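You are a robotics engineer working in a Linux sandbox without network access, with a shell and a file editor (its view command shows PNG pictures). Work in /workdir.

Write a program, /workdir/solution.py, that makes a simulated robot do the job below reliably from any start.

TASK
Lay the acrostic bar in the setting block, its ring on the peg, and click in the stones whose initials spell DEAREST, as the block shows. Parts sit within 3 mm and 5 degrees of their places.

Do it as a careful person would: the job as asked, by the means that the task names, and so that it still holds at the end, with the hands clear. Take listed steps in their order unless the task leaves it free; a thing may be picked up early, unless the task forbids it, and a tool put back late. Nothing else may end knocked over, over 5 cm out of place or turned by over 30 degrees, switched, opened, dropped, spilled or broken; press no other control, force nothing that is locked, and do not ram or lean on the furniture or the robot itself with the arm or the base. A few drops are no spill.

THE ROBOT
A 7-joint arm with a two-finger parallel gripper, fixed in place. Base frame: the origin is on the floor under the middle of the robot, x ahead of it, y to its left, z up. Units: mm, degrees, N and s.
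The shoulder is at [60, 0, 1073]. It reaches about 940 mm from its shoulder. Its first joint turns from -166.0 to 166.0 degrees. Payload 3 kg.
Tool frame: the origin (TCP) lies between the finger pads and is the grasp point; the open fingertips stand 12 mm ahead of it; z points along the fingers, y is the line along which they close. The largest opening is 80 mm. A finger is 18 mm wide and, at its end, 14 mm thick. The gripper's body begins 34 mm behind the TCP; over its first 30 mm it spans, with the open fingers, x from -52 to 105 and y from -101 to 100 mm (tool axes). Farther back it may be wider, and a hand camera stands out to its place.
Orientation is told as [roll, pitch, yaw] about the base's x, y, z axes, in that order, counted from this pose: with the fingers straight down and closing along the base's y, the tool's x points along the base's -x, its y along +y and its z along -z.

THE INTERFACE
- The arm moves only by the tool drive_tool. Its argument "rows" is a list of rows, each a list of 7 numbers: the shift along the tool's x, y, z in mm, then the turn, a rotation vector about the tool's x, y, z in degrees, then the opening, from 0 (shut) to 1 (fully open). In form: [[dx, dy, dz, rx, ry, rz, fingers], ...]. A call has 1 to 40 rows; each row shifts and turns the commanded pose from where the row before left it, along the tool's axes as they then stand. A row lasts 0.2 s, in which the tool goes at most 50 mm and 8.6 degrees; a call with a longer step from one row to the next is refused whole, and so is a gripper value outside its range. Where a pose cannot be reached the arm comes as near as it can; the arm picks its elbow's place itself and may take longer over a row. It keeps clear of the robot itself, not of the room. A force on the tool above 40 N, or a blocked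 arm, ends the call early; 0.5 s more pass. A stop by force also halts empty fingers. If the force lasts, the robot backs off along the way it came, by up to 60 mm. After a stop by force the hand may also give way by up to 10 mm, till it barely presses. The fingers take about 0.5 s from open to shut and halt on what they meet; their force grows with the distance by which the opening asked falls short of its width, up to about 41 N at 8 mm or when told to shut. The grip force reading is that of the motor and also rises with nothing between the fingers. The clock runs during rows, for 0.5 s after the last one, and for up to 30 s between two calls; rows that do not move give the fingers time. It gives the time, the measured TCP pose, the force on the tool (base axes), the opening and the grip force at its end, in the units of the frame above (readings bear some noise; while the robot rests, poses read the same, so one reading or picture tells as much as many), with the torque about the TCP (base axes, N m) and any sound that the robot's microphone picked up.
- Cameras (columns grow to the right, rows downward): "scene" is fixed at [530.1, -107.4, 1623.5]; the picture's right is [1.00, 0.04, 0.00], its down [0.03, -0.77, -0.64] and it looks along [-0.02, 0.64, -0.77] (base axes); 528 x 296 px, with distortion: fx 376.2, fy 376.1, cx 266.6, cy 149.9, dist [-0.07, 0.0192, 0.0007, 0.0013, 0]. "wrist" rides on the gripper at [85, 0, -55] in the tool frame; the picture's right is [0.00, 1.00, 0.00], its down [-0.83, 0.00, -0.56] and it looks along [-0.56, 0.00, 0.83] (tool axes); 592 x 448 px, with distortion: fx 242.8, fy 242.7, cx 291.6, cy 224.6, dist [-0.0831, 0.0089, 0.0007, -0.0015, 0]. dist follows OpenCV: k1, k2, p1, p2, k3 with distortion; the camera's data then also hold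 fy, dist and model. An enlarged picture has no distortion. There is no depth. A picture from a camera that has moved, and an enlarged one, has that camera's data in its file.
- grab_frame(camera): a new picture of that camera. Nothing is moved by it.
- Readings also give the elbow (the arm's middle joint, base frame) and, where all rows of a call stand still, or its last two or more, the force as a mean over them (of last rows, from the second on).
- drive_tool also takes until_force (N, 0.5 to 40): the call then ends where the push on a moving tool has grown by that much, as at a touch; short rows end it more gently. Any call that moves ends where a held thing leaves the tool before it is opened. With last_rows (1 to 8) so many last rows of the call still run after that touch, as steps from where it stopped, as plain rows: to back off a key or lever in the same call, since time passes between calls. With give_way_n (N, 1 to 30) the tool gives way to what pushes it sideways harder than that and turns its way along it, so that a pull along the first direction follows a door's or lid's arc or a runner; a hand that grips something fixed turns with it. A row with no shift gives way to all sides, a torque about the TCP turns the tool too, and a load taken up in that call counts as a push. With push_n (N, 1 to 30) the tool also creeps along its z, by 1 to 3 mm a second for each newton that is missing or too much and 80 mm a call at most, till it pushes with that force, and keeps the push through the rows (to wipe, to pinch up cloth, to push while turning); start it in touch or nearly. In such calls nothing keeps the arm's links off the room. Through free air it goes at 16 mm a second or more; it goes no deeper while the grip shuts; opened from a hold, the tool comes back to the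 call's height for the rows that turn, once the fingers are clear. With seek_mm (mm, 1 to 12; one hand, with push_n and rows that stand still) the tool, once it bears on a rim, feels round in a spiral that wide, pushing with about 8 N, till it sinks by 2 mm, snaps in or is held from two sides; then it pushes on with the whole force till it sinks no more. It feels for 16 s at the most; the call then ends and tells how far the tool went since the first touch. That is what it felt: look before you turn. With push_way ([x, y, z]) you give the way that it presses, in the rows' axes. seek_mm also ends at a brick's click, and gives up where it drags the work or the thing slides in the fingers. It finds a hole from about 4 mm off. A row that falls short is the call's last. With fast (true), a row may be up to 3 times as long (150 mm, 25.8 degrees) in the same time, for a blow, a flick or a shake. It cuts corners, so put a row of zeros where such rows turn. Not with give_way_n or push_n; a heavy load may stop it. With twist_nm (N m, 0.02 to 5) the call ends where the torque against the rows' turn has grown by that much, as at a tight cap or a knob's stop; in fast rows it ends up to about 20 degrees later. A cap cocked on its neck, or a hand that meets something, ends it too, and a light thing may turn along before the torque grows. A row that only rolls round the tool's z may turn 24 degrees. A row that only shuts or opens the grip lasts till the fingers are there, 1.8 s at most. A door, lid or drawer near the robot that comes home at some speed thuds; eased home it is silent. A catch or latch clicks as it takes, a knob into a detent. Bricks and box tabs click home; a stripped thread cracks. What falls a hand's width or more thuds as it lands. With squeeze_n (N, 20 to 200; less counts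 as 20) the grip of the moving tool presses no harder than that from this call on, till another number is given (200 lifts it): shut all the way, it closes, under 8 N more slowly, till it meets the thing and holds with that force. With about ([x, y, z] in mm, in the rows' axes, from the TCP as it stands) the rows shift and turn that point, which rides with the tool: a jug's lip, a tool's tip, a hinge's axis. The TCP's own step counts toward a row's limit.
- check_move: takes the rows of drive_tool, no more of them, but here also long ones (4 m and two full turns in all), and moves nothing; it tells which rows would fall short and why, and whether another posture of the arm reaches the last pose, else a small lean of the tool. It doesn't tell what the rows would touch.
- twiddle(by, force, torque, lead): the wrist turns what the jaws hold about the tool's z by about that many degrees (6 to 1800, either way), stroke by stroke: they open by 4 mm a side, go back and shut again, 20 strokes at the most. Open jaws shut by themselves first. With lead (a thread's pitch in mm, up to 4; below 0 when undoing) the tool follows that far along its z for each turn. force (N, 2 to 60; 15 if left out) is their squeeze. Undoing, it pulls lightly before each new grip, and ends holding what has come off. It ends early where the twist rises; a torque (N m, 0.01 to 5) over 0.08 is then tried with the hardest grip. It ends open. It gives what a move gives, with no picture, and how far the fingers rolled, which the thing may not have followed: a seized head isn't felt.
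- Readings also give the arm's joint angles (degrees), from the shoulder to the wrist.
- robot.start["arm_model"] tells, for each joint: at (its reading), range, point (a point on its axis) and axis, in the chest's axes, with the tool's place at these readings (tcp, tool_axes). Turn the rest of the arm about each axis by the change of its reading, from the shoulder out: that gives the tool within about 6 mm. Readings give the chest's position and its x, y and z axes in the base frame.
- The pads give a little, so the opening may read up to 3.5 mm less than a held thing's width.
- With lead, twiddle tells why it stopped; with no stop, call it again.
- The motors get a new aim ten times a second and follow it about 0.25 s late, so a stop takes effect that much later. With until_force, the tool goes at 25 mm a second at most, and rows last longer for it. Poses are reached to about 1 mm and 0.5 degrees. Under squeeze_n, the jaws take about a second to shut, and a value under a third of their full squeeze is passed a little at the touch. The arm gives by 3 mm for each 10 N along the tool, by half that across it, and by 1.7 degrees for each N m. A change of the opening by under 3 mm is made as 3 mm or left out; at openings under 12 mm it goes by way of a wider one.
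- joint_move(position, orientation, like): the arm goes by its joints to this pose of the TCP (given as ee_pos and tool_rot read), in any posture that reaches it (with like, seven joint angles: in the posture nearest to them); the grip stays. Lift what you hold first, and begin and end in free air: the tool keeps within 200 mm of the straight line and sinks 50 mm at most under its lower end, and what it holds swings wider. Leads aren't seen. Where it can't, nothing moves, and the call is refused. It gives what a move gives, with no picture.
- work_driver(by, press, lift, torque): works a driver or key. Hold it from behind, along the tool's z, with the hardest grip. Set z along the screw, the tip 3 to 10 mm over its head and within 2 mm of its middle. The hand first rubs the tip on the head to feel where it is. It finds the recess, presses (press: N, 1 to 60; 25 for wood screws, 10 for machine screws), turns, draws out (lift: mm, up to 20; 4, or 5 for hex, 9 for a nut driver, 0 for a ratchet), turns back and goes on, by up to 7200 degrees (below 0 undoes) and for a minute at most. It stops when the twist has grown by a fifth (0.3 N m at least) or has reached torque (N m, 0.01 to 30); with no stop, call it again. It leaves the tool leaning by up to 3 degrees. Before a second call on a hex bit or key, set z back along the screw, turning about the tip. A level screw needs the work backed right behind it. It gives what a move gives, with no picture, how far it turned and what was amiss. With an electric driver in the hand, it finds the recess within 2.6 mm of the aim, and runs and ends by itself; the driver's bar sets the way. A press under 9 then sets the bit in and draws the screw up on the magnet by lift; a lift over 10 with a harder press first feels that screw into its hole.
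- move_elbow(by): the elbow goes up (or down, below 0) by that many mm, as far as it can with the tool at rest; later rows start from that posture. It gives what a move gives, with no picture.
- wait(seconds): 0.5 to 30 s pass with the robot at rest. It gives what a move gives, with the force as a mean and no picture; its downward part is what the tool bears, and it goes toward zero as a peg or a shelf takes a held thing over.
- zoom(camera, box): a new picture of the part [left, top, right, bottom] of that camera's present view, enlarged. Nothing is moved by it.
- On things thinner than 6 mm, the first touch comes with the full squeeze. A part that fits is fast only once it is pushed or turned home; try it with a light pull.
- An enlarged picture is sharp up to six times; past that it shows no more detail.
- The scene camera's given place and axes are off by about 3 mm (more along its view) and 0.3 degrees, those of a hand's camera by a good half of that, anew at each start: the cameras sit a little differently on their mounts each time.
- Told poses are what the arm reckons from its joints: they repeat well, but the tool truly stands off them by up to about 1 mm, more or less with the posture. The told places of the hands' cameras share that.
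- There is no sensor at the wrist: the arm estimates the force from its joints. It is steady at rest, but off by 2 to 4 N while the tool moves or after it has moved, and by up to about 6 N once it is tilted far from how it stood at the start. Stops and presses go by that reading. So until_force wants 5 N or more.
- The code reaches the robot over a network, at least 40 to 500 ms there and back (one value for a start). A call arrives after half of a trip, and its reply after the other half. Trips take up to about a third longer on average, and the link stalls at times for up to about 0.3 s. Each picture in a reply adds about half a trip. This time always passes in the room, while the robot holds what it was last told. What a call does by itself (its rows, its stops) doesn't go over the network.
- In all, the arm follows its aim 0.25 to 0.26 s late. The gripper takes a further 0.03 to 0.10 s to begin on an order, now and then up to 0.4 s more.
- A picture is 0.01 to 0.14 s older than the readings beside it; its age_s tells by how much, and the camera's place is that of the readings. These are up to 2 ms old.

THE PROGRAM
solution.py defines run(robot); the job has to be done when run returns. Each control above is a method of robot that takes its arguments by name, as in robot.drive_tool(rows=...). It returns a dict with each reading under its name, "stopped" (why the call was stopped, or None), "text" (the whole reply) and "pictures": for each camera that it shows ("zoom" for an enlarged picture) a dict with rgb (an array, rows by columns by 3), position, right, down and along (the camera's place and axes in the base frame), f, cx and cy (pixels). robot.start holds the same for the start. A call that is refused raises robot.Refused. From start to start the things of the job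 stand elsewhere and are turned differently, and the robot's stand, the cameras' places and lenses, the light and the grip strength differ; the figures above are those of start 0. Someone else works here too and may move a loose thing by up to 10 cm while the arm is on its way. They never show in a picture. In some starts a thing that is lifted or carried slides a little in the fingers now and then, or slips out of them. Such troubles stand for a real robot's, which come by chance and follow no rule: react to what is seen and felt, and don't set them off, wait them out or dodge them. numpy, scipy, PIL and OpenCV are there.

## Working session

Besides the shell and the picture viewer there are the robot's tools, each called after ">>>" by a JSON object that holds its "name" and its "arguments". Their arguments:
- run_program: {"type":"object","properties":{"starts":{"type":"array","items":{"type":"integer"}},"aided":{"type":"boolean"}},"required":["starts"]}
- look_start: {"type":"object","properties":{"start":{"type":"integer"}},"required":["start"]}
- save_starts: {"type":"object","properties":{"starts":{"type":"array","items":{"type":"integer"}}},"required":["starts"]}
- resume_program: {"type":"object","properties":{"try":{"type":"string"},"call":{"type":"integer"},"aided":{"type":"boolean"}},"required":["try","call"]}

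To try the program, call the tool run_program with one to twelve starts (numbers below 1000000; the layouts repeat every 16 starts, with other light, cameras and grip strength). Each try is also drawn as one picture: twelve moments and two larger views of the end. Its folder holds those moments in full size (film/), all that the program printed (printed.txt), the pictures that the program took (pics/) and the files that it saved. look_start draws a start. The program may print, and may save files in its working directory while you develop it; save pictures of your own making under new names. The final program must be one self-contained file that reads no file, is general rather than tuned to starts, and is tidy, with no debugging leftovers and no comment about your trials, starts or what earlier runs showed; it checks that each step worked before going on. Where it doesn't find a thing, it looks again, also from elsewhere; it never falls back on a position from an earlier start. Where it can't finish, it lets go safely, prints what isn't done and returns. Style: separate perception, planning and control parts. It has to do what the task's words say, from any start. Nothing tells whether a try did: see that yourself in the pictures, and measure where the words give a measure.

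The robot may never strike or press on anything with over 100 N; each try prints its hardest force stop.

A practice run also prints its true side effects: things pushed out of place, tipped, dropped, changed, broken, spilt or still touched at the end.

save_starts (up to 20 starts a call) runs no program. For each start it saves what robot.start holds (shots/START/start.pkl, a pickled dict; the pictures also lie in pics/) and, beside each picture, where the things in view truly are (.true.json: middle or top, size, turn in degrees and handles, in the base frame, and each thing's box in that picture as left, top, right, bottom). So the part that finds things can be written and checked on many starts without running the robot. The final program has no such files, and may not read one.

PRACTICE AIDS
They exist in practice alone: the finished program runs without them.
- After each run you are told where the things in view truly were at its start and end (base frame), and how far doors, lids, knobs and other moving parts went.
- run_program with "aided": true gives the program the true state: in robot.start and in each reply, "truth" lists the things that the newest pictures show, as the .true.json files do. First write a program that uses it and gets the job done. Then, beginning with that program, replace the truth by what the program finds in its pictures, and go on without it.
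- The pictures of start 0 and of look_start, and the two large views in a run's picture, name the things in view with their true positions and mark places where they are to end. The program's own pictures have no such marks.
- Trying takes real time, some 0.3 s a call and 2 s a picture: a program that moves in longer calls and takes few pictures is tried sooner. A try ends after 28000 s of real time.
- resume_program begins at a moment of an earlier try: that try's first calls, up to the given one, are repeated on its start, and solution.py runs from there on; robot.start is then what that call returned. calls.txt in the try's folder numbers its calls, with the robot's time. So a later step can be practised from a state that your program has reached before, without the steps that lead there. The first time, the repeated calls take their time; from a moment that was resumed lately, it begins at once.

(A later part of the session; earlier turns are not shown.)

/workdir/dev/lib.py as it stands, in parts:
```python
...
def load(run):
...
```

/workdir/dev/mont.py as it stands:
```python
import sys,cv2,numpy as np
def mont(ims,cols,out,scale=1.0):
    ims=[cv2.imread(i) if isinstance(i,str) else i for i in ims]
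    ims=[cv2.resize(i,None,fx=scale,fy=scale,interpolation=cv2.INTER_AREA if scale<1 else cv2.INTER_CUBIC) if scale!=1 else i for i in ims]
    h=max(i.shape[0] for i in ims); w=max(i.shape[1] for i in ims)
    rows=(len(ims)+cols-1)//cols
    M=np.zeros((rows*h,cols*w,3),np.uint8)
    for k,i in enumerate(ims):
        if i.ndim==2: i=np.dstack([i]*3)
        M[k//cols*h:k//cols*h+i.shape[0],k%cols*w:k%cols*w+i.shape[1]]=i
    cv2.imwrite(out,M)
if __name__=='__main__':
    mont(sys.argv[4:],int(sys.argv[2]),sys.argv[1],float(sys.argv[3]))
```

```bash
cd /workdir; for r in 179 183 189 184 191 181; do echo == $r; grep -E '^(bar release|bar hover|check bar|drag)' runs/011_start$r/out.txt | cut -c1-150 | uniq | head -5; grep -E '40 N|over 40|above 40' runs/011_start$r/out.txt | cut -c1-420; done
```

```text
== 179
bar hover [631.56, 474.98, 774.15] -43.68 0.44 0.69 36.0 [-15.0, 0.0, 7.4]
bar hover [621.34, 469.09, 774.43] -33.93 0.31 0.68 36.0 [-15.0, 0.0, 8.8]
bar release [-44.84, 0.16, 15.0] 709.28 -0.37 [-0.58, 0.42, -0.37]
check bar [[-0.1, 0.56, -1.43], [-0.12, -0.08, -0.25]] 0.4 0.82 ('acros', [695.0, 559.0, 781.0], 0, -45.0)
check bar [[-0.07, 0.47, -0.96], [-0.07, 0.99, -1.08]] 0.06 0.76 ('acros', [695.0, 560.0, 781.0], 0, -45.0)
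 #70 2  [687.8, 560.2, 797.6] [15.0, 0.0, -44.7] w 33.3 0.1 F [-0.4, 0.3, 2.4] t 108.6 ['stops so far: 1, the hardest at 40 N', 'stopped in row 2: the force on the tool passed its limit at 40 N (the readings are from after the stop); the commanded pose is now the measured one']
 #71 4  [687.9, 559.7, 821.9] [15.0, 0.0, -44.7] w 29.3 0.1 F [0.9, -0.2, -0.3] t 110.2 ['stops so far: 1, the hardest at 40 N']
 #72 18  [666.8, 520.7, 868.6] [-0.1, -0.2, 45.6] w 80.0 0.0 F [-0.1, 1.5, 0.0] t 114.6 ['stops so far: 1, the hardest at 40 N']
 #74 11  [521.9, 575.7, 833.3] [0.0, 5.0, 111.4] w 60.0 0.0 F [0.1, 1.8, -0.4] t 118.2 ['stops so far: 1, the hardest at 40 N']
 #76 3  [425.3, 577.8, 833.0] [-0.2, 5.0, 117.9] w 60.0 0.0 F [-0.3, 1.5, -0.2] t 120.3 ['stops so far: 1, the hardest at 40 N']
 #78 13  [417.8, 575.0, 817.4] [0.1, 29.8, 179.9] w 23.0 0.1 F [-0.5, 0.7, -0.3] t 125.0 ['stops so far: 1, the hardest at 40 N']
 #80 3 {'until_force': 8.0} [419.4, 574.9, 798.7] [0.1, 29.8, -179.7] w 23.0 0.0 F [0.6, 2.5, 0.8] t 127.3 ['stops so far: 1, the hardest at 40 N']
 #81 2 {'until_force': 8.0} [417.5, 574.8, 791.2] [-0.3, 30.1, 179.7] w 23.0 0.0 F [0.6, 2.2, 0.4] t 128.6 ['stops so far: 1, the hardest at 40 N']
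 #82 1 {'until_force': 8.0} [418.0, 574.8, 791.6] [-0.3, 30.0, 179.8] w 23.0 0.1 F [0.9, 2.3, 0.5] t 129.6 ['stops so far: 1, the hardest at 40 N']
 #83 5 {'until_force': 8.0} [418.4, 575.2, 781.6] [0.5, 30.0, -179.5] w 23.0 0.0 F [0.9, 2.2, 1.8] t 131.4 ['stops so far: 1, the hardest at 40 N']
 #84 2  [418.7, 575.1, 781.4] [0.5, 30.0, -179.6] w 13.1 43.5 F [1.0, 2.2, 1.7] t 132.8 ['stops so far: 1, the hardest at 40 N']
 #85 12  [651.5, 599.6, 823.8] [-0.1, 29.9, -169.9] w 13.1 43.9 F [-1.7, 0.9, -0.1] t 136.0 ['stops so far: 1, the hardest at 40 N']
 #86 2 {'until_force': 8.0} [650.7, 599.5, 811.6] [0.0, 29.9, -169.4] w 13.1 43.7 F [1.3, 0.3, 0.9] t 137.3 ['stops so far: 1, the hardest at 40 N']
 #88 2 {'until_force': 8.0} [651.5, 600.1, 807.3] [0.0, 30.0, -169.4] w 13.1 43.8 F [0.5, -0.2, 1.8] t 139.1 ['stops so far: 1, the hardest at 40 N']
 #89 11 {'until_force': 8.0} [651.7, 600.8, 801.5] [0.0, 29.9, -169.4] w 13.1 44.0 F [-0.5, 0.7, 2.2] t 141.6 ['stops so far: 1, the hardest at 40 N', "stopped in row 8: the force on the tool changed by as much as was asked; the commanded pose now lies on the row's line, as far along as the tool got"]
 #90 24 {'until_force': 19.0} [651.5, 600.1, 799.9] [-0.1, 30.2, -169.4] w 13.4 44.0 F [-0.6, 0.3, 1.2] t 145.6 ['heard: snap', 'stops so far: 1, the hardest at 40 N', "stopped in row 16: the force on the tool changed by as much as was asked; the commanded pose now lies on the row's line, as far along as the tool got"]
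 #91 2  [651.5, 600.1, 799.8] [-0.1, 30.2, -169.4] w 19.4 0.1 F [-0.5, 0.1, 0.3] t 147.0 ['stops so far: 1, the hardest at 40 N']
 #92 4  [651.5, 600.4, 823.9] [-0.1, 30.2, -169.4] w 19.4 0.0 F [-0.8, -1.0, -1.4] t 148.7 ['stops so far: 1, the hardest at 40 N']
 #94 15  [532.8, 628.6, 833.4] [0.1, 5.2, 112.9] w 59.4 0.0 F [-1.0, 0.5, 0.3] t 153.0 ['stops so far: 1, the hardest at 40 N']
 #96 9  [730.7, 397.4, 832.7] [-0.1, 4.8, 91.2] w 59.4 0.1 F [-1.8, 1.0, 1.4] t 156.4 ['stops so far: 1, the hardest at 40 N']
 #98 14  [726.6, 402.4, 816.9] [0.4, 30.1, 160.0] w 23.4 0.0 F [-1.7, 1.7, -1.5] t 161.2 ['stops so far: 1, the hardest at 40 N']
 #100 3 {'until_force': 8.0} [729.6, 400.6, 797.9] [-0.2, 30.2, 160.1] w 23.4 0.0 F [-1.8, 1.7, 0.5] t 163.4 ['stops so far: 1, the hardest at 40 N']
 #101 2 {'until_force': 8.0} [728.3, 401.7, 791.2] [-0.3, 29.7, 160.0] w 23.4 0.0 F [-1.4, 2.4, 0.1] t 164.6 ['stops so far: 1, the hardest at 40 N']
 #102 4 {'until_force': 8.0} [728.6, 401.7, 781.6] [0.4, 30.0, 159.9] w 23.4 0.0 F [-1.0, 3.0, -0.4] t 166.2 ['stops so far: 1, the hardest at 40 N']
 #103 2  [728.6, 401.7, 781.7] [0.4, 30.0, 159.9] w 13.4 43.9 F [-0.9, 3.0, -0.4] t 167.6 ['stops so far: 1, the hardest at 40 N']
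 #104 11  [666.8, 583.1, 825.9] [-0.2, 30.0, 170.4] w 13.4 43.9 F [-0.7, 2.3, -0.2] t 170.8 ['stops so far: 1, the hardest at 40 N']
 #105 3 {'until_force': 8.0} [668.0, 584.6, 812.4] [-0.1, 30.0, 170.3] w 13.4 44.0 F [-1.1, 1.9, -0.1] t 172.2 ['stops so far: 1, the hardest at 40 N']
 #107 2 {'until_force': 8.0} [667.1, 583.7, 806.7] [-0.1, 30.0, 170.4] w 13.4 43.6 F [-1.7, 2.0, 0.4] t 174.1 ['stops so far: 1, the hardest at 40 N']
 #108 1 {'until_force': 8.0} [666.9, 583.9, 808.2] [0.4, 29.8, 170.6] w 13.4 44.1 F [-0.9, 2.4, 0.5] t 175.2 ['stops so far: 1, the hardest at 40 N']
 #109 12 {'until_force': 8.0} [667.7, 585.2, 802.2] [-0.2, 30.1, 170.3] w 13.4 43.6 F [-0.7, 1.2, 0.2] t 177.7 ['stops so far: 1, the hardest at 40 N', "stopped in row 9: the force on the tool changed by as much as was asked; the commanded pose now lies on the row's line, as far along as the tool got"]
 #110 24 {'until_force': 19.0} [667.0, 584.7, 800.7] [-0.1, 30.3, 170.4] w 13.4 44.0 F [-1.7, 1.6, 1.9] t 181.7 ['heard: snap', 'stops so far: 1, the hardest at 40 N', "stopped in row 16: the force on the tool changed by as much as was asked; the commanded pose now lies on the row's line, as far along as the tool got"]
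 #111 2  [666.6, 583.8, 799.6] [-0.1, 30.3, 170.4] w 19.4 0.0 F [-1.0, 1.0, 0.0] t 183.1 ['stops so far: 1, the hardest at 40 N']
 #112 4  [666.3, 584.5, 824.0] [-0.1, 30.3, 170.4] w 19.4 0.1 F [-1.6, 2.4, -1.3] t 184.7 ['stops so far: 1, the hardest at 40 N']
 #114 17  [786.4, 311.1, 833.4] [0.4, 4.9, 83.6] w 59.4 0.1 F [-0.6, 1.8, -1.1] t 189.5 ['stops so far: 1, the hardest at 40 N']
 #116 15  [815.6, 329.4, 817.5] [0.0, 30.6, 160.2] w 23.4 0.0 F [-2.2, 0.7, 0.1] t 194.3 ['stops so far: 1, the hardest at 40 N']
 #118 3 {'until_force': 8.0} [817.7, 328.1, 798.4] [0.2, 29.9, 159.9] w 23.4 0.0 F [-0.4, 1.2, 1.0] t 196.6 ['stops so far: 1, the hardest at 40 N']
 #119 2 {'until_force': 8.0} [816.5, 329.3, 791.3] [0.2, 29.8, 159.9] w 23.4 0.1 F [-0.9, 2.0, 0.9] t 197.8 ['stops so far: 1, the hardest at 40 N']
 #120 1 {'until_force': 8.0} [817.3, 328.6, 791.4] [-0.3, 30.0, 160.1] w 23.4 0.1 F [-2.3, 2.9, 0.4] t 198.8 ['stops so far: 1, the hardest at 40 N']
 #121 5 {'until_force': 8.0} [817.2, 328.4, 781.3] [-0.3, 30.0, 160.1] w 23.4 0.0 F [-1.3, 2.1, 0.9] t 200.6 ['stops so far: 1, the hardest at 40 N']
 #122 2  [817.1, 328.4, 780.9] [-0.3, 30.0, 159.6] w 13.4 44.2 F [-1.9, 2.4, 1.0] t 202.0 ['stops so far: 1, the hardest at 40 N']
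 #123 13  [682.6, 567.0, 824.4] [0.4, 30.0, 170.6] w 13.4 44.5 F [0.8, 1.0, 0.0] t 205.5 ['stops so far: 1, the hardest at 40 N']
 #124 3 {'until_force': 8.0} [682.9, 568.5, 812.8] [-0.2, 30.1, 170.3] w 13.4 43.8 F [-0.5, 0.8, 0.5] t 206.9 ['stops so far: 1, the hardest at 40 N']
 #126 2 {'until_force': 8.0} [684.0, 567.7, 806.4] [-0.2, 30.1, 170.3] w 13.4 44.1 F [-0.2, 1.8, 0.2] t 208.8 ['stops so far: 1, the hardest at 40 N']
 #127 1 {'until_force': 8.0} [683.2, 568.3, 806.6] [0.3, 29.9, 171.1] w 13.4 44.4 F [-0.4, 1.2, 0.5] t 209.8 ['stops so far: 1, the hardest at 40 N']
 #128 11 {'until_force': 8.0} [684.6, 568.9, 801.4] [0.1, 30.1, 170.5] w 13.4 43.6 F [-1.2, 1.1, 0.2] t 212.4 ['stops so far: 1, the hardest at 40 N', "stopped in row 9: the force on the tool changed by as much as was asked; the commanded pose now lies on the row's line, as far along as the tool got"]
 #129 24 {'until_force': 19.0} [684.1, 568.9, 801.4] [0.1, 30.2, 170.4] w 13.4 43.6 F [-0.5, 1.4, 1.4] t 216.2 ['stops so far: 1, the hardest at 40 N', "stopped in row 15: the force on the tool changed by as much as was asked; the commanded pose now lies on the row's line, as far along as the tool got"]
 #130 31 {'until_force': 27.0} [683.9, 568.8, 799.5] [-0.1, 30.3, 170.2] w 13.4 44.2 F [-1.5, 0.9, 3.0] t 221.5 ['heard: snap', 'stops so far: 1, the hardest at 40 N', "stopped in row 22: the force on the tool changed by as much as was asked; the commanded pose now lies on the row's line, as far along as the tool got"]
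 #131 2  [683.8, 568.7, 799.5] [-0.1, 30.3, 170.2] w 19.4 0.1 F [-0.6, 2.2, -0.9] t 223.7 ['stops so far: 1, the hardest at 40 N']
 #132 4  [683.7, 568.1, 823.0] [0.1, 29.7, 170.3] w 19.4 0.0 F [0.0, 2.6, 0.2] t 225.3 ['stops so far: 1, the hardest at 40 N']
 #134 14  [544.2, 425.4, 832.4] [-0.1, 4.9, 101.8] w 59.4 0.1 F [-1.4, 2.2, -0.1] t 229.5 ['stops so far: 1, the hardest at 40 N']
 #136 17  [541.3, 429.6, 817.7] [0.4, 30.1, -169.8] w 23.4 0.0 F [-0.3, 0.1, -0.7] t 235.1 ['stops so far: 1, the hardest at 40 N']
 #138 3 {'until_force': 8.0} [542.7, 428.8, 798.2] [-0.4, 30.0, -170.5] w 23.4 0.0 F [-0.7, 0.8, 1.4] t 237.4 ['stops so far: 1, the hardest at 40 N']
 #139 2 {'until_force': 8.0} [542.7, 429.3, 791.6] [0.0, 29.7, -169.8] w 23.4 0.0 F [0.5, 1.0, 0.2] t 238.6 ['stops so far: 1, the hardest at 40 N']
 #140 1 {'until_force': 8.0} [541.3, 428.6, 791.3] [0.4, 30.1, -169.5] w 23.4 0.0 F [1.0, 0.9, -0.4] t 239.6 ['stops so far: 1, the hardest at 40 N']
 #141 1 {'until_force': 8.0} [542.6, 429.1, 791.7] [-0.4, 30.1, -170.5] w 23.4 0.1 F [1.4, 1.2, -0.1] t 240.6 ['stops so far: 1, the hardest at 40 N']
 #142 5 {'until_force': 8.0} [541.8, 429.4, 780.9] [0.4, 29.9, -169.9] w 23.4 0.1 F [2.0, 0.4, 1.5] t 242.4 ['stops so far: 1, the hardest at 40 N']
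 #143 2  [541.8, 429.3, 781.0] [0.4, 29.9, -169.9] w 13.4 44.2 F [2.0, 0.5, 1.5] t 244.1 ['stops so far: 1, the hardest at 40 N']
 #144 11  [700.0, 552.4, 826.8] [-0.3, 30.1, 170.2] w 13.4 43.6 F [-0.8, 0.2, 0.8] t 247.1 ['stops so far: 1, the hardest at 40 N']
 #145 3 {'until_force': 8.0} [699.6, 552.6, 812.0] [-0.2, 30.2, 170.8] w 13.4 43.9 F [-0.9, 1.4, 0.0] t 248.5 ['stops so far: 1, the hardest at 40 N']
 #147 2 {'until_force': 8.0} [699.3, 552.2, 807.2] [0.4, 29.9, 170.6] w 13.4 43.9 F [-1.3, 0.5, -0.4] t 250.4 ['stops so far: 1, the hardest at 40 N']
 #148 11 {'until_force': 8.0} [699.7, 552.8, 801.1] [0.2, 30.1, 170.5] w 13.4 43.6 F [-1.2, 0.6, 0.8] t 253.0 ['stops so far: 1, the hardest at 40 N', "stopped in row 9: the force on the tool changed by as much as was asked; the commanded pose now lies on the row's line, as far along as the tool got"]
 #149 24 {'until_force': 19.0} [699.5, 552.8, 801.0] [-0.2, 30.5, 170.3] w 13.4 44.1 F [-1.3, -0.4, 4.1] t 256.8 ['stops so far: 1, the hardest at 40 N', "stopped in row 15: the force on the tool changed by as much as was asked; the commanded pose now lies on the row's line, as far along as the tool got"]
 #150 31 {'until_force': 27.0} [699.5, 552.7, 798.9] [-0.3, 30.5, 170.2] w 13.4 44.0 F [-1.7, 0.0, 4.5] t 262.2 ['heard: snap', 'stops so far: 1, the hardest at 40 N', "stopped in row 23: the force on the tool changed by as much as was asked; the commanded pose now lies on the row's line, as far along as the tool got"]
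 #151 2  [698.8, 552.1, 798.5] [0.0, 29.8, 170.4] w 19.5 0.1 F [-1.1, 0.9, 1.2] t 263.6 ['stops so far: 1, the hardest at 40 N']
 #152 4  [698.2, 552.1, 821.9] [0.0, 29.8, 170.4] w 19.4 0.0 F [0.2, 1.4, -2.3] t 265.2 ['stops so far: 1, the hardest at 40 N']
 #154 6  [532.7, 632.7, 817.7] [0.0, 30.5, 179.8] w 23.4 0.1 F [-0.6, 0.7, 0.0] t 268.1 ['stops so far: 1, the hardest at 40 N']
 #156 3 {'until_force': 8.0} [530.8, 633.4, 798.2] [0.1, 29.6, -179.7] w 23.4 0.0 F [-0.9, 0.6, 0.3] t 270.4 ['stops so far: 1, the hardest at 40 N']
 #157 2 {'until_force': 8.0} [532.6, 632.1, 790.7] [-0.4, 29.9, 179.6] w 23.4 0.1 F [0.1, 1.1, 0.1] t 271.6 ['stops so far: 1, the hardest at 40 N']
 #158 1 {'until_force': 8.0} [532.0, 632.6, 791.7] [0.2, 30.0, -179.7] w 23.4 0.2 F [-0.3, 0.5, -0.5] t 272.7 ['stops so far: 1, the hardest at 40 N']
 #159 5 {'until_force': 8.0} [531.6, 632.1, 781.5] [0.2, 30.0, -179.7] w 23.4 0.0 F [0.2, 0.5, 1.2] t 274.5 ['stops so far: 1, the hardest at 40 N']
 #160 2  [531.4, 632.7, 782.0] [0.1, 30.1, 179.9] w 13.0 44.0 F [1.4, 0.2, 4.5] t 275.9 ['stops so far: 1, the hardest at 40 N']
 #161 11  [716.2, 536.0, 824.6] [-0.1, 29.9, 170.6] w 13.0 44.4 F [-1.2, 1.6, -0.1] t 279.0 ['stops so far: 1, the hardest at 40 N']
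 #162 3 {'until_force': 8.0} [716.3, 535.9, 811.6] [0.0, 29.9, 170.1] w 13.0 44.3 F [-0.1, 2.3, -0.8] t 280.4 ['stops so far: 1, the hardest at 40 N']
 #164 10  [755.3, 300.5, 824.5] [-0.3, 29.8, 158.3] w 13.0 43.5 F [-1.7, 2.4, -1.0] t 284.0 ['stops so far: 1, the hardest at 40 N']
 #165 4 {'until_force': 8.0} [754.8, 299.7, 795.1] [0.5, 30.3, 158.6] w 13.0 44.4 F [0.4, 1.3, 0.2] t 285.9 ['stops so far: 1, the hardest at 40 N']
 #166 2 {'until_force': 8.0} [755.6, 300.4, 788.6] [-0.3, 29.9, 158.1] w 13.0 44.3 F [-0.2, 0.8, -0.8] t 287.1 ['stops so far: 1, the hardest at 40 N']
 #167 1 {'until_force': 8.0} [754.4, 301.3, 788.5] [-0.3, 29.9, 158.2] w 13.0 44.7 F [-0.7, 1.0, -1.0] t 288.1 ['stops so far: 1, the hardest at 40 N']
 #168 1 {'until_force': 8.0} [755.1, 300.4, 788.9] [0.4, 30.3, 158.5] w 13.0 43.7 F [-1.0, 1.3, -1.3] t 289.1 ['stops so far: 1, the hardest at 40 N']
 #169 5 {'until_force': 8.0} [755.3, 300.7, 781.8] [0.3, 29.8, 158.5] w 12.8 43.8 F [-0.1, 0.3, 2.1] t 290.9 ['stops so far: 1, the hardest at 40 N']
 #170 2  [755.1, 300.7, 780.9] [0.3, 29.9, 158.5] w 22.7 0.0 F [-0.8, 1.0, 0.3] t 292.4 ['stops so far: 1, the hardest at 40 N']
 #171 4  [755.4, 300.0, 805.2] [0.3, 29.9, 158.5] w 22.7 0.2 F [-0.5, 2.3, -1.5] t 293.9 ['stops so far: 1, the hardest at 40 N']
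 #172 24  [666.6, 520.7, 870.4] [0.0, -0.2, 45.3] w 79.5 0.1 F [0.1, 0.6, -0.1] t 299.6 ['stops so far: 1, the hardest at 40 N']
 #174 27  [730.2, 287.5, 833.1] [0.1, 25.2, -156.7] w 59.5 0.1 F [1.1, 0.3, -0.1] t 306.5 ['stops so far: 1, the hardest at 40 N']
 #176 10  [754.4, 301.5, 816.9] [0.1, 29.7, 140.1] w 22.6 0.1 F [-1.1, 2.4, 0.1] t 310.7 ['stops so far: 1, the hardest at 40 N']
 #178 3 {'until_force': 8.0} [755.3, 299.9, 798.6] [0.0, 30.2, 140.2] w 22.6 0.0 F [-1.5, 1.5, -0.3] t 313.2 ['stops so far: 1, the hardest at 40 N']
 #179 2 {'until_force': 8.0} [754.6, 300.5, 791.1] [0.0, 29.6, 140.1] w 22.6 0.0 F [-1.8, 1.2, 0.3] t 314.4 ['stops so far: 1, the hardest at 40 N']
 #180 4 {'until_force': 8.0} [755.2, 301.4, 781.4] [0.0, 30.1, 140.1] w 22.6 0.0 F [-1.9, 2.5, 0.4] t 316.0 ['stops so far: 1, the hardest at 40 N']
 #181 2  [755.2, 301.5, 781.4] [0.0, 30.1, 140.1] w 13.0 43.9 F [-1.9, 2.4, 0.4] t 317.4 ['stops so far: 1, the hardest at 40 N']
 #182 12  [717.6, 535.0, 826.2] [0.0, 30.2, 170.6] w 13.0 43.9 F [-0.3, 1.4, -0.8] t 320.6 ['stops so far: 1, the hardest at 40 N']
 #183 3 {'until_force': 8.0} [716.9, 537.2, 811.0] [0.0, 30.0, 171.0] w 13.0 43.8 F [0.4, 1.1, 0.3] t 322.2 ['stops so far: 1, the hardest at 40 N']
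 #185 2 {'until_force': 8.0} [716.5, 536.3, 807.7] [0.0, 30.0, 171.0] w 13.0 44.4 F [0.4, 0.3, 0.4] t 324.0 ['stops so far: 1, the hardest at 40 N']
< truncated lines 98-235 >
 #550 1 {'until_force': 8.0} [668.8, 350.8, 788.2] [0.1, 34.9, -153.4] w 22.7 0.1 F [-0.8, -2.1, -1.1] t 986.9 ['stops so far: 3, the hardest at 40 N']
 #551 5 {'until_force': 8.0} [668.8, 351.2, 777.7] [0.1, 34.9, -153.4] w 22.7 0.1 F [-0.2, -1.3, -0.7] t 988.5 ['stops so far: 3, the hardest at 40 N']
 #552 2  [668.4, 350.7, 777.7] [0.1, 34.9, -153.4] w 13.7 26.2 F [0.2, -0.7, -1.1] t 989.7 ['stops so far: 3, the hardest at 40 N']
 #553 18  [686.9, 370.0, 819.6] [-0.3, -9.3, 165.9] w 13.7 26.1 F [0.1, -0.6, 0.7] t 994.1 ['stops so far: 3, the hardest at 40 N']
 #554 4 {'until_force': 8.0} [687.6, 370.0, 791.4] [-0.3, -9.2, 165.9] w 13.7 26.4 F [0.7, -0.4, 1.0] t 995.9 ['stops so far: 3, the hardest at 40 N']
 #555 2 {'until_force': 8.0} [686.9, 370.1, 784.7] [0.2, -9.4, 165.4] w 13.7 26.0 F [0.2, -0.1, 0.8] t 996.9 ['stops so far: 3, the hardest at 40 N']
 #556 5 {'until_force': 8.0} [687.8, 370.0, 777.7] [0.3, -8.9, 165.8] w 13.7 26.3 F [1.5, 0.4, -0.1] t 998.5 ['stops so far: 3, the hardest at 40 N']
 #557 2  [687.7, 370.0, 777.6] [0.3, -8.9, 165.8] w 22.7 0.0 F [1.6, 0.4, -0.1] t 999.7 ['stops so far: 3, the hardest at 40 N']
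 #558 4  [687.4, 369.9, 801.1] [0.3, -8.9, 165.8] w 22.7 0.1 F [1.1, -1.7, -0.1] t 1001.1 ['stops so far: 3, the hardest at 40 N']
 #559 16  [683.6, 366.6, 833.9] [-0.1, 4.9, 90.9] w 59.8 0.1 F [1.5, -0.1, -0.2] t 1005.1 ['stops so far: 3, the hardest at 40 N']
 #561 17  [677.4, 370.0, 816.5] [0.2, -9.5, -6.5] w 22.7 0.0 F [-0.4, -1.6, -0.3] t 1009.8 ['stops so far: 3, the hardest at 40 N']
 #563 3 {'until_force': 8.0} [677.2, 371.8, 796.8] [-0.1, -10.0, -6.5] w 22.7 0.0 F [1.1, -2.2, 0.5] t 1011.6 ['stops so far: 3, the hardest at 40 N']
 #564 2 {'until_force': 8.0} [677.2, 370.8, 789.0] [-0.1, -10.0, -6.5] w 22.7 0.1 F [0.9, -1.8, 1.0] t 1012.7 ['stops so far: 3, the hardest at 40 N']
 #565 4 {'until_force': 8.0} [676.3, 370.2, 779.3] [-0.1, -9.9, -6.5] w 22.7 0.1 F [0.7, -1.0, 0.4] t 1014.1 ['stops so far: 3, the hardest at 40 N']
 #566 2  [676.3, 370.2, 779.4] [-0.1, -10.0, -6.0] w 13.7 26.1 F [1.3, -0.8, 0.1] t 1015.3 ['stops so far: 3, the hardest at 40 N']
 #567 37  [679.9, 575.8, 827.1] [-0.5, 29.9, 174.8] w 13.7 25.9 F [0.3, -0.3, -1.3] t 1023.4 ['stops so far: 3, the hardest at 40 N']
 #568 3 {'until_force': 8.0} [678.2, 576.0, 813.1] [0.4, 29.9, 175.7] w 13.7 26.1 F [0.2, -1.1, -0.2] t 1024.7 ['stops so far: 3, the hardest at 40 N']
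 #570 2 {'until_force': 8.0} [678.4, 576.1, 808.4] [-0.1, 30.2, 175.0] w 13.7 25.6 F [0.9, -2.1, 1.0] t 1026.0 ['stops so far: 3, the hardest at 40 N']
 #571 11 {'until_force': 8.0} [678.6, 576.1, 802.8] [-0.1, 30.2, 175.0] w 13.7 25.5 F [0.4, -1.2, 1.9] t 1028.2 ['stops so far: 3, the hardest at 40 N', "stopped in row 8: the force on the tool changed by as much as was asked; the commanded pose now lies on the row's line, as far along as the tool got"]
 #572 24 {'until_force': 19.0} [678.1, 576.1, 801.2] [-0.2, 30.1, 174.9] w 13.7 26.2 F [-0.3, -1.9, 1.4] t 1032.4 ['stops so far: 3, the hardest at 40 N', "stopped in row 18: the force on the tool changed by as much as was asked; the commanded pose now lies on the row's line, as far along as the tool got"]
 #573 31 {'until_force': 27.0} [678.3, 575.8, 799.5] [-0.1, 30.1, 175.0] w 13.9 26.5 F [-0.8, -3.3, 3.4] t 1037.3 ['heard: snap', 'stops so far: 3, the hardest at 40 N', "stopped in row 22: the force on the tool changed by as much as was asked; the commanded pose now lies on the row's line, as far along as the tool got"]
 #574 2  [677.7, 575.3, 799.3] [-0.1, 30.1, 175.0] w 18.9 0.1 F [1.2, -1.5, 2.8] t 1038.4 ['stops so far: 3, the hardest at 40 N']
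 #575 4  [677.7, 575.7, 822.4] [0.0, 30.1, 175.0] w 18.9 0.0 F [0.1, -1.6, -0.3] t 1039.8 ['stops so far: 3, the hardest at 40 N']
 #577 23  [600.1, 588.9, 870.6] [0.4, 0.1, 44.7] w 79.9 0.0 F [-0.4, -0.9, 0.3] t 1045.2 ['stops so far: 3, the hardest at 40 N']
 #579 17  [398.7, 99.2, 1103.0] [-0.2, -0.2, 0.4] w 79.9 0.0 F [0.5, -1.0, -0.2] t 1049.7 ['stops so far: 3, the hardest at 40 N']
== 189
bar hover [417.8, 587.24, 774.4] -44.25 0.57 0.63 27.0 [15.0, -0.0, 7.4]
bar release [135.11, -0.38, 0.0] 667.31 -0.41 [-0.12, -0.27, -0.41]
check bar [[-0.03, 0.32, -0.79], [-0.03, 0.45, -0.49]] 0.43 0.77 ('acros', [519.0, 594.0, 781.0], 0, -45.0)
check bar [[0.09, -1.16, -0.1], [0.08, 1.29, -1.41]] 0.55 0.78 ('acros', [519.0, 594.0, 781.0], 0, -45.0)
 #129 36 {'until_force': 33.0} [525.3, 589.2, 797.8] [0.2, 4.9, 150.0] w 14.0 26.9 F [0.1, -0.9, 2.4] t 183.7 ['stops so far: 1, the hardest at 40 N', 'stopped in row 5: the force on the tool passed its limit at 40 N (the readings are from after the stop); the commanded pose is now the measured one']
 #130 2  [525.3, 589.1, 797.8] [0.2, 4.9, 150.0] w 18.9 0.0 F [1.0, 0.0, 0.3] t 184.9 ['stops so far: 1, the hardest at 40 N']
 #131 4  [525.1, 589.0, 821.4] [0.2, 4.9, 150.0] w 18.9 0.0 F [0.8, 0.0, 0.5] t 186.2 ['stops so far: 1, the hardest at 40 N']
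 #133 3  [530.9, 587.0, 819.3] [0.0, 10.1, 160.0] w 0.0 21.3 F [0.1, -1.0, 1.0] t 187.7 ['stops so far: 1, the hardest at 40 N']
 #134 1 {'until_force': 8.0} [531.0, 586.1, 817.0] [0.0, 10.0, 159.9] w 0.0 20.8 F [-0.2, -0.2, 1.6] t 188.4 ['stops so far: 1, the hardest at 40 N']
 #135 6 {'until_force': 8.0} [530.6, 586.8, 811.7] [-0.1, 10.0, 159.9] w 0.0 21.1 F [-1.2, -0.1, 7.9] t 190.2 ['stops so far: 1, the hardest at 40 N']
 #136 24 {'until_force': 19.0} [529.9, 586.3, 810.7] [-0.4, 9.9, 159.9] w 0.0 21.3 F [-1.1, -1.3, 5.3] t 193.9 ['heard: snap', 'stops so far: 1, the hardest at 40 N', "stopped in row 16: the force on the tool changed by as much as was asked; the commanded pose now lies on the row's line, as far along as the tool got"]
 #137 4  [530.3, 586.0, 833.6] [0.0, 10.1, 160.0] w 0.0 21.2 F [-0.4, 0.5, -0.2] t 195.2 ['stops so far: 1, the hardest at 40 N']
 #138 6  [608.4, 398.7, 815.6] [-0.4, 4.9, 160.4] w 23.1 0.2 F [-0.6, 0.4, -0.7] t 197.8 ['stops so far: 1, the hardest at 40 N']
 #140 3 {'until_force': 8.0} [610.4, 398.5, 797.3] [0.2, 5.1, 159.9] w 23.1 0.1 F [-0.3, -0.2, 1.3] t 199.5 ['stops so far: 1, the hardest at 40 N']
 #141 2 {'until_force': 8.0} [609.0, 398.4, 789.9] [0.2, 5.1, 159.9] w 23.1 0.0 F [0.2, 0.0, 0.6] t 200.4 ['stops so far: 1, the hardest at 40 N']
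 #142 4 {'until_force': 8.0} [609.3, 398.2, 780.6] [-0.3, 5.0, 159.8] w 23.1 0.0 F [0.0, 0.0, 0.6] t 201.8 ['stops so far: 1, the hardest at 40 N']
 #143 2  [609.3, 398.1, 780.6] [-0.3, 5.0, 159.8] w 13.3 26.7 F [0.0, 0.0, 0.6] t 202.9 ['stops so far: 1, the hardest at 40 N']
 #144 11  [540.7, 573.0, 823.6] [0.4, 4.8, 150.3] w 13.3 27.4 F [0.4, -0.8, 0.5] t 205.7 ['stops so far: 1, the hardest at 40 N']
 #145 3 {'until_force': 8.0} [540.8, 573.3, 811.7] [-0.3, 5.0, 149.7] w 13.3 26.7 F [-1.3, -0.2, 2.3] t 206.9 ['stops so far: 1, the hardest at 40 N']
 #147 2 {'until_force': 8.0} [540.8, 571.7, 804.9] [0.1, 5.1, 150.1] w 13.3 26.6 F [0.9, -0.1, 1.1] t 208.1 ['stops so far: 1, the hardest at 40 N']
 #148 1 {'until_force': 8.0} [540.7, 573.3, 806.7] [0.1, 5.1, 150.1] w 13.3 26.8 F [0.5, 0.3, 0.5] t 208.8 ['stops so far: 1, the hardest at 40 N']
 #149 1 {'until_force': 8.0} [540.8, 573.3, 806.8] [0.1, 5.1, 150.1] w 13.3 27.1 F [0.4, 0.1, 0.4] t 209.6 ['stops so far: 1, the hardest at 40 N']
 #150 11 {'until_force': 8.0} [541.6, 572.7, 801.2] [0.1, 5.1, 150.1] w 13.3 27.0 F [-0.5, -0.8, 2.1] t 211.3 ['stops so far: 1, the hardest at 40 N', "stopped in row 6: the force on the tool changed by as much as was asked; the commanded pose now lies on the row's line, as far along as the tool got"]
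 #151 24 {'until_force': 19.0} [541.6, 572.7, 800.4] [-0.3, 4.9, 150.0] w 13.6 26.8 F [0.6, -1.1, 3.5] t 214.6 ['stops so far: 1, the hardest at 40 N', "stopped in row 14: the force on the tool changed by as much as was asked; the commanded pose now lies on the row's line, as far along as the tool got"]
 #152 31 {'until_force': 27.0} [541.5, 572.4, 799.3] [-0.2, 4.9, 150.0] w 13.6 26.7 F [-1.0, -1.8, 5.1] t 218.7 ['heard: snap', 'stops so far: 1, the hardest at 40 N', "stopped in row 18: the force on the tool changed by as much as was asked; the commanded pose now lies on the row's line, as far along as the tool got"]
 #153 2  [541.4, 572.4, 799.3] [-0.2, 4.9, 150.0] w 18.5 0.0 F [0.5, -0.6, 1.1] t 220.2 ['stops so far: 1, the hardest at 40 N']
 #154 4  [541.4, 572.4, 823.0] [-0.2, 4.9, 150.0] w 18.5 0.0 F [1.5, -0.4, -0.3] t 221.6 ['stops so far: 1, the hardest at 40 N']
 #156 9  [351.5, 488.9, 834.4] [-0.2, 11.9, -161.1] w 60.2 0.1 F [1.4, 0.0, 1.6] t 224.1 ['stops so far: 1, the hardest at 40 N']
 #158 5  [353.1, 489.6, 815.9] [0.1, 5.1, -139.9] w 23.1 0.0 F [-1.0, -1.2, 0.7] t 226.8 ['stops so far: 1, the hardest at 40 N']
 #160 3 {'until_force': 8.0} [353.9, 488.9, 796.8] [0.1, 5.1, -140.0] w 23.1 0.0 F [0.4, 1.1, 1.1] t 228.4 ['stops so far: 1, the hardest at 40 N']
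 #161 2 {'until_force': 8.0} [354.2, 489.6, 789.3] [-0.3, 4.6, -140.0] w 23.1 0.0 F [-0.8, 1.0, 1.7] t 229.4 ['stops so far: 1, the hardest at 40 N']
 #162 1 {'until_force': 8.0} [354.1, 489.5, 790.7] [0.1, 5.0, -140.0] w 23.1 0.0 F [-0.9, -0.7, 1.3] t 230.1 ['stops so far: 1, the hardest at 40 N']
 #163 5 {'until_force': 8.0} [353.8, 488.8, 780.5] [0.1, 5.0, -140.0] w 23.1 0.0 F [0.6, 0.8, 1.6] t 231.7 ['stops so far: 1, the hardest at 40 N']
 #164 2  [353.8, 488.8, 780.5] [0.1, 5.0, -140.0] w 13.6 26.7 F [0.6, 0.8, 1.6] t 232.9 ['stops so far: 1, the hardest at 40 N']
 #165 16  [556.2, 555.9, 824.4] [-0.2, 5.4, 149.9] w 13.6 27.2 F [0.0, -0.6, -0.1] t 236.7 ['stops so far: 1, the hardest at 40 N']
 #166 3 {'until_force': 8.0} [557.6, 556.3, 811.1] [0.0, 4.8, 149.8] w 13.6 27.1 F [0.8, 1.4, 1.0] t 237.8 ['stops so far: 1, the hardest at 40 N']
 #168 2 {'until_force': 8.0} [557.3, 556.7, 806.7] [0.0, 4.9, 149.8] w 13.6 27.3 F [1.1, -0.2, 1.9] t 239.0 ['stops so far: 1, the hardest at 40 N']
 #169 1 {'until_force': 8.0} [556.3, 556.5, 806.4] [0.0, 4.8, 150.3] w 13.6 27.2 F [0.9, -0.8, 1.5] t 239.9 ['stops so far: 1, the hardest at 40 N']
 #170 11 {'until_force': 8.0} [556.6, 556.8, 801.2] [0.0, 5.0, 150.2] w 13.6 27.3 F [1.0, -1.1, 3.5] t 242.0 ['stops so far: 1, the hardest at 40 N', "stopped in row 8: the force on the tool changed by as much as was asked; the commanded pose now lies on the row's line, as far along as the tool got"]
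 #171 24 {'until_force': 19.0} [557.0, 556.8, 800.7] [-0.5, 5.1, 150.1] w 13.6 27.1 F [0.6, 0.3, 2.2] t 245.3 ['stops so far: 1, the hardest at 40 N', "stopped in row 14: the force on the tool changed by as much as was asked; the commanded pose now lies on the row's line, as far along as the tool got"]
 #172 31 {'until_force': 27.0} [556.9, 556.1, 797.7] [-0.3, 5.0, 150.1] w 14.0 26.6 F [0.2, -0.6, 0.5] t 249.8 ['heard: snap', 'stops so far: 1, the hardest at 40 N', "stopped in row 20: the force on the tool changed by as much as was asked; the commanded pose now lies on the row's line, as far along as the tool got"]
 #173 2  [555.9, 556.5, 798.9] [0.1, 5.3, 150.2] w 18.9 0.2 F [0.2, -0.8, 0.6] t 250.9 ['stops so far: 1, the hardest at 40 N']
 #174 4  [556.9, 556.0, 823.0] [0.1, 5.3, 150.2] w 18.9 0.1 F [0.3, -0.1, 1.1] t 252.4 ['stops so far: 1, the hardest at 40 N']
 #176 8  [336.0, 712.2, 816.4] [0.1, 5.2, -170.1] w 22.8 0.0 F [0.3, 0.2, -0.3] t 255.5 ['stops so far: 1, the hardest at 40 N']
 #178 3 {'until_force': 8.0} [334.8, 712.2, 797.0] [-0.1, 4.6, -170.3] w 22.8 0.1 F [0.6, 0.3, 2.7] t 257.1 ['stops so far: 1, the hardest at 40 N']
 #179 2 {'until_force': 8.0} [336.2, 711.0, 790.2] [-0.1, 5.1, -169.8] w 22.8 0.1 F [0.1, -0.2, 1.7] t 258.1 ['stops so far: 1, the hardest at 40 N']
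 #180 1 {'until_force': 8.0} [334.7, 712.1, 790.4] [0.0, 5.1, -169.8] w 22.8 0.1 F [0.6, 0.0, 0.7] t 258.8 ['stops so far: 1, the hardest at 40 N']
 #181 1 {'until_force': 8.0} [335.9, 711.1, 789.2] [0.0, 5.1, -170.3] w 22.8 0.1 F [0.7, 0.0, 0.9] t 259.6 ['stops so far: 1, the hardest at 40 N']
 #182 4 {'until_force': 8.0} [335.3, 711.2, 780.7] [-0.1, 4.8, -169.9] w 22.8 0.0 F [0.4, -0.3, 0.3] t 260.9 ['stops so far: 1, the hardest at 40 N']
 #183 2  [335.3, 711.2, 780.6] [-0.1, 4.8, -169.9] w 13.6 26.7 F [0.4, -0.2, 0.3] t 262.1 ['stops so far: 1, the hardest at 40 N']
 #184 14  [572.3, 541.2, 824.6] [0.0, 5.1, 150.2] w 13.6 26.9 F [0.0, -1.2, 0.1] t 266.3 ['stops so far: 1, the hardest at 40 N']
 #185 3 {'until_force': 8.0} [573.5, 539.5, 810.5] [0.0, 5.1, 149.7] w 13.6 27.0 F [0.4, 0.6, 2.0] t 268.2 ['stops so far: 1, the hardest at 40 N']
 #187 2 {'until_force': 8.0} [573.0, 540.5, 806.3] [0.1, 4.8, 150.1] w 13.6 27.3 F [0.4, -0.9, 1.8] t 269.5 ['stops so far: 1, the hardest at 40 N']
 #188 11 {'until_force': 8.0} [572.7, 540.9, 801.4] [0.1, 4.9, 150.1] w 13.6 27.3 F [1.6, -0.4, 2.7] t 271.8 ['stops so far: 1, the hardest at 40 N', "stopped in row 9: the force on the tool changed by as much as was asked; the commanded pose now lies on the row's line, as far along as the tool got"]
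 #189 24 {'until_force': 19.0} [572.6, 540.4, 799.3] [-0.3, 5.0, 150.1] w 13.6 27.2 F [-1.2, -0.4, 1.2] t 275.2 ['heard: snap', 'stops so far: 1, the hardest at 40 N', "stopped in row 14: the force on the tool changed by as much as was asked; the commanded pose now lies on the row's line, as far along as the tool got"]
 #190 2  [572.8, 540.5, 800.3] [-0.3, 5.0, 150.1] w 18.5 0.1 F [0.4, -0.1, 0.9] t 276.1 ['stops so far: 1, the hardest at 40 N']
 #191 4  [572.0, 540.4, 823.7] [-0.3, 5.0, 150.1] w 18.5 0.0 F [0.5, 0.0, -1.5] t 277.5 ['stops so far: 1, the hardest at 40 N']
 #193 16  [518.9, 581.0, 870.8] [-0.1, 0.0, 44.6] w 80.1 0.0 F [2.5, -2.0, 0.2] t 281.4 ['stops so far: 1, the hardest at 40 N']
 #195 13  [457.0, 166.5, 1028.8] [0.0, 0.1, 0.1] w 80.1 0.1 F [-0.7, 0.5, 0.9] t 285.4 ['stops so far: 1, the hardest at 40 N']
== 184
bar hover [495.76, 579.18, 774.41] -46.27 0.31 0.76 27.0 [-15.0, 0.0, 7.4]
bar release [-45.12, 0.17, 2.01] 708.29 -0.21 [-0.08, -0.15, -0.21]
check bar [[0.27, -0.3, -0.46], [0.27, 0.15, -0.86]] 0.14 0.77 ('acros', [554.0, 629.0, 781.0], 0, -45.0)
check bar [[0.43, -1.31, 0.57], [0.42, 1.24, -2.13]] 0.89 0.74 ('acros', [554.0, 630.0, 781.0], 0, -45.0)
check bar [[-0.7, -0.26, -0.75], [-0.71, 0.6, 0.07]] 1.36 0.84 ('acros', [554.0, 630.0, 781.0], 0, -45.0)
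== 191
bar hover [496.13, 503.09, 773.37] -47.0 0.12 0.76 30.0 [-15.0, 0.0, 7.4]
bar release [-44.87, 0.43, -0.0] 662.22 -0.27 [-0.56, 0.17, -0.27]
check bar [[-0.03, -0.45, -0.84], [-0.03, 0.12, -0.89]] 0.31 0.74 ('acros', [554.0, 559.0, 781.0], 0, -45.0)
check bar [[0.92, -0.74, -0.04], [0.93, 0.48, -1.64]] 0.55 0.77 ('acros', [554.0, 559.0, 781.0], 0, -45.0)
== 181
bar hover [540.69, 387.28, 773.88] -44.08 0.17 0.64 30.0 [-15.0, 0.0, 7.4]
bar release [-45.03, -0.22, 0.02] 611.98 0.19 [-0.79, -0.03, 0.19]
check bar [[-0.37, -0.69, -0.48], [-0.37, 0.46, -0.94]] 0.14 0.8 ('acros', [589.0, 453.0, 781.0], 0, -45.0)
check bar [[-0.26, -0.65, -0.2], [-0.26, 0.74, -1.19]] 0.36 0.76 ('acros', [590.0, 453.0, 781.0], 0, -45.0)
```

```bash
cd /workdir/dev; cat > L.py <<'EOF'
#!/usr/bin/env python3
"""L.py run first last : compact log between call numbers"""
import sys,re
run,a,b=sys.argv[1],int(sys.argv[2]),int(sys.argv[3]); n=0
for l in open(f'/workdir/runs/{run}/out.txt'):
    m=re.match(r' #(\d+) ',l)
    if m: n=int(m.group(1))
    if a<=n<=b:
        l=re.sub(r"'stops so far[^']*',? ?",'',l); l=re.sub(r"the force on the tool changed.*got",'touch',l); l=re.sub(r"the force on the tool passed.*one",'LIMIT',l)
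        l=l.replace("{'until_force': ","uf").replace('.0}','').replace(', ',' ').replace('stopped in ','').replace('; the commanded pose is now the measured one','')
        print(l.rstrip()[:190])
EOF
chmod +x L.py; ./L.py 011_start189 124 130; ./L.py 011_start179 66 71; grep -n 'passed its' ../runs/011_start183/out.txt | cut -c1-110; grep '^survey' ../runs/011_start183/out.txt | rev | cut -c1-40 | rev
python3 - <<'EOF'
from lib import *
for run in ('011_start183','011_start179','011_start181','011_start189','011_start184','011_start191'):
    C=load(run); last={}
    for i,(n,kw,r) in enumerate(C):
        for t in r.get('truth') or []:
            if t['name']=='emerald stone': continue
            c=np.array(t['centre']); p=last.get(t['name'])
            if p is not None and np.linalg.norm(c-p[0])>6 and c[2]<776 and p[0][2]<776: print(run,t['name'],'call',p[1],'->',i,p[0],c,t['tilt'])
            last[t['name']]=(c,i)
EOF
```

```text
 #124 zoom
held [0.29 0.08 9.4] [0.23 0.0 9.8] -0.41 0.54
bar local [-0.06 0.17 -0.01] 0.65 [150.0 5.0 0.0] 662.89
 #125 2 uf8 [524.6 588.5 804.8] [-0.1 5.0 150.3] w 13.6 27.1 F [0.0 0.0 2.7] t 172.4
 #126 11 uf8 [524.2 588.9 798.9] [-0.1 5.0 150.3] w 13.6 26.6 F [0.1 0.0 1.8] t 174.7 ["row 9: touch"]
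entered [-0.06 0.15 0.25]
 #127 24 uf19 [525.2 588.7 798.0] [-0.5 4.9 150.0] w 14.0 26.2 F [1.4 0.0 2.1] t 178.3 ["row 15: touch"]
 #128 31 uf27 [524.9 588.7 797.8] [-0.2 4.7 150.0] w 14.0 27.1 F [0.4 -1.1 3.6] t 182.3 ["row 17: touch"]
 #129 36 uf33 [525.3 589.2 797.8] [0.2 4.9 150.0] w 14.0 26.9 F [0.1 -0.9 2.4] t 183.7 ['row 5: LIMIT']
 #130 2  [525.3 589.1 797.8] [0.2 4.9 150.0] w 18.9 0.0 F [1.0 0.0 0.3] t 184.9 []
 #66 zoom
bar held [-15.02 0.37 8.57] [-14.88 0.62 8.04] [-0.0 0.04 -0.02] 0.73
 #67 2 uf8 [689.0 558.5 805.4] [15.1 -0.1 -45.2] w 23.4 44.2 F [-0.6 0.2 0.0] t 103.5
 #68 1 uf8 [688.0 559.3 805.3] [15.1 -0.1 -44.7] w 23.4 44.5 F [-0.5 0.1 0.2] t 104.5
 #69 21 uf8 [688.1 559.8 796.4] [15.2 -0.2 -45.1] w 23.4 43.8 F [-0.1 0.7 2.5] t 107.5 ["row 11: touch"]
bar release [-44.84 0.16 15.0] 709.28 -0.37 [-0.58 0.42 -0.37]
 #70 2  [687.8 560.2 797.6] [15.0 0.0 -44.7] w 33.3 0.1 F [-0.4 0.3 2.4] t 108.6 ['row 2: LIMIT']
 #71 4  [687.9 559.7 821.9] [15.0 0.0 -44.7] w 29.3 0.1 F [0.9 -0.2 -0.3] t 110.2 []
596: #460 24 {'until_force': 19.0} [609.9, 639.1, 799.7] [-0.4, 40.6, -175.0] w 13.7 26.0 F [0.0, -2.6, 0.4] t
597: #461 31 {'until_force': 27.0} [609.6, 639.4, 799.6] [-0.6, 41.0, -175.1] w 13.7 26.4 F [-0.3, -2.0, 0.0] 
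598: #462 36 {'until_force': 33.0} [610.1, 640.2, 799.4] [-0.7, 41.6, -175.2] w 13.7 26.5 F [-2.7, -5.2, 2.8] 
011_start183 topaz stone call 125 -> 126 [721. 370. 769.] [671. 352. 768.] 90
011_start183 diamond stone call 148 -> 149 [725. 385. 775.] [726. 385. 768.] 90
011_start183 diamond stone call 168 -> 169 [682. 399. 774.] [684. 399. 768.] 45
011_start183 ruby stone call 486 -> 487 [782. 442. 775.] [783. 442. 769.] 0
011_start183 topaz stone call 555 -> 556 [682. 371. 775.] [683. 371. 768.] 46
011_start179 acrostic bar call 38 -> 39 [632. 476. 774.] [621. 470. 774.] 0
011_start179 topaz stone call 218 -> 219 [522. 581. 769.] [607. 552. 768.] 40
011_start181 diamond stone call 78 -> 79 [464. 576. 774.] [465. 576. 768.] 46
011_start181 amethyst stone call 129 -> 130 [614. 273. 769.] [625. 278. 769.] 177
011_start181 amethyst stone call 180 -> 181 [650. 279. 775.] [649. 279. 768.] 47
011_start181 ruby stone call 211 -> 212 [728. 250. 769.] [732. 255. 768.] 40
011_start181 ruby stone call 225 -> 226 [733. 251. 774.] [733. 250. 768.] 40
011_start191 sapphire stone call 181 -> 182 [640. 328. 775.] [640. 327. 768.] 47bash: rev: command not found
bash: rev: command not found
```

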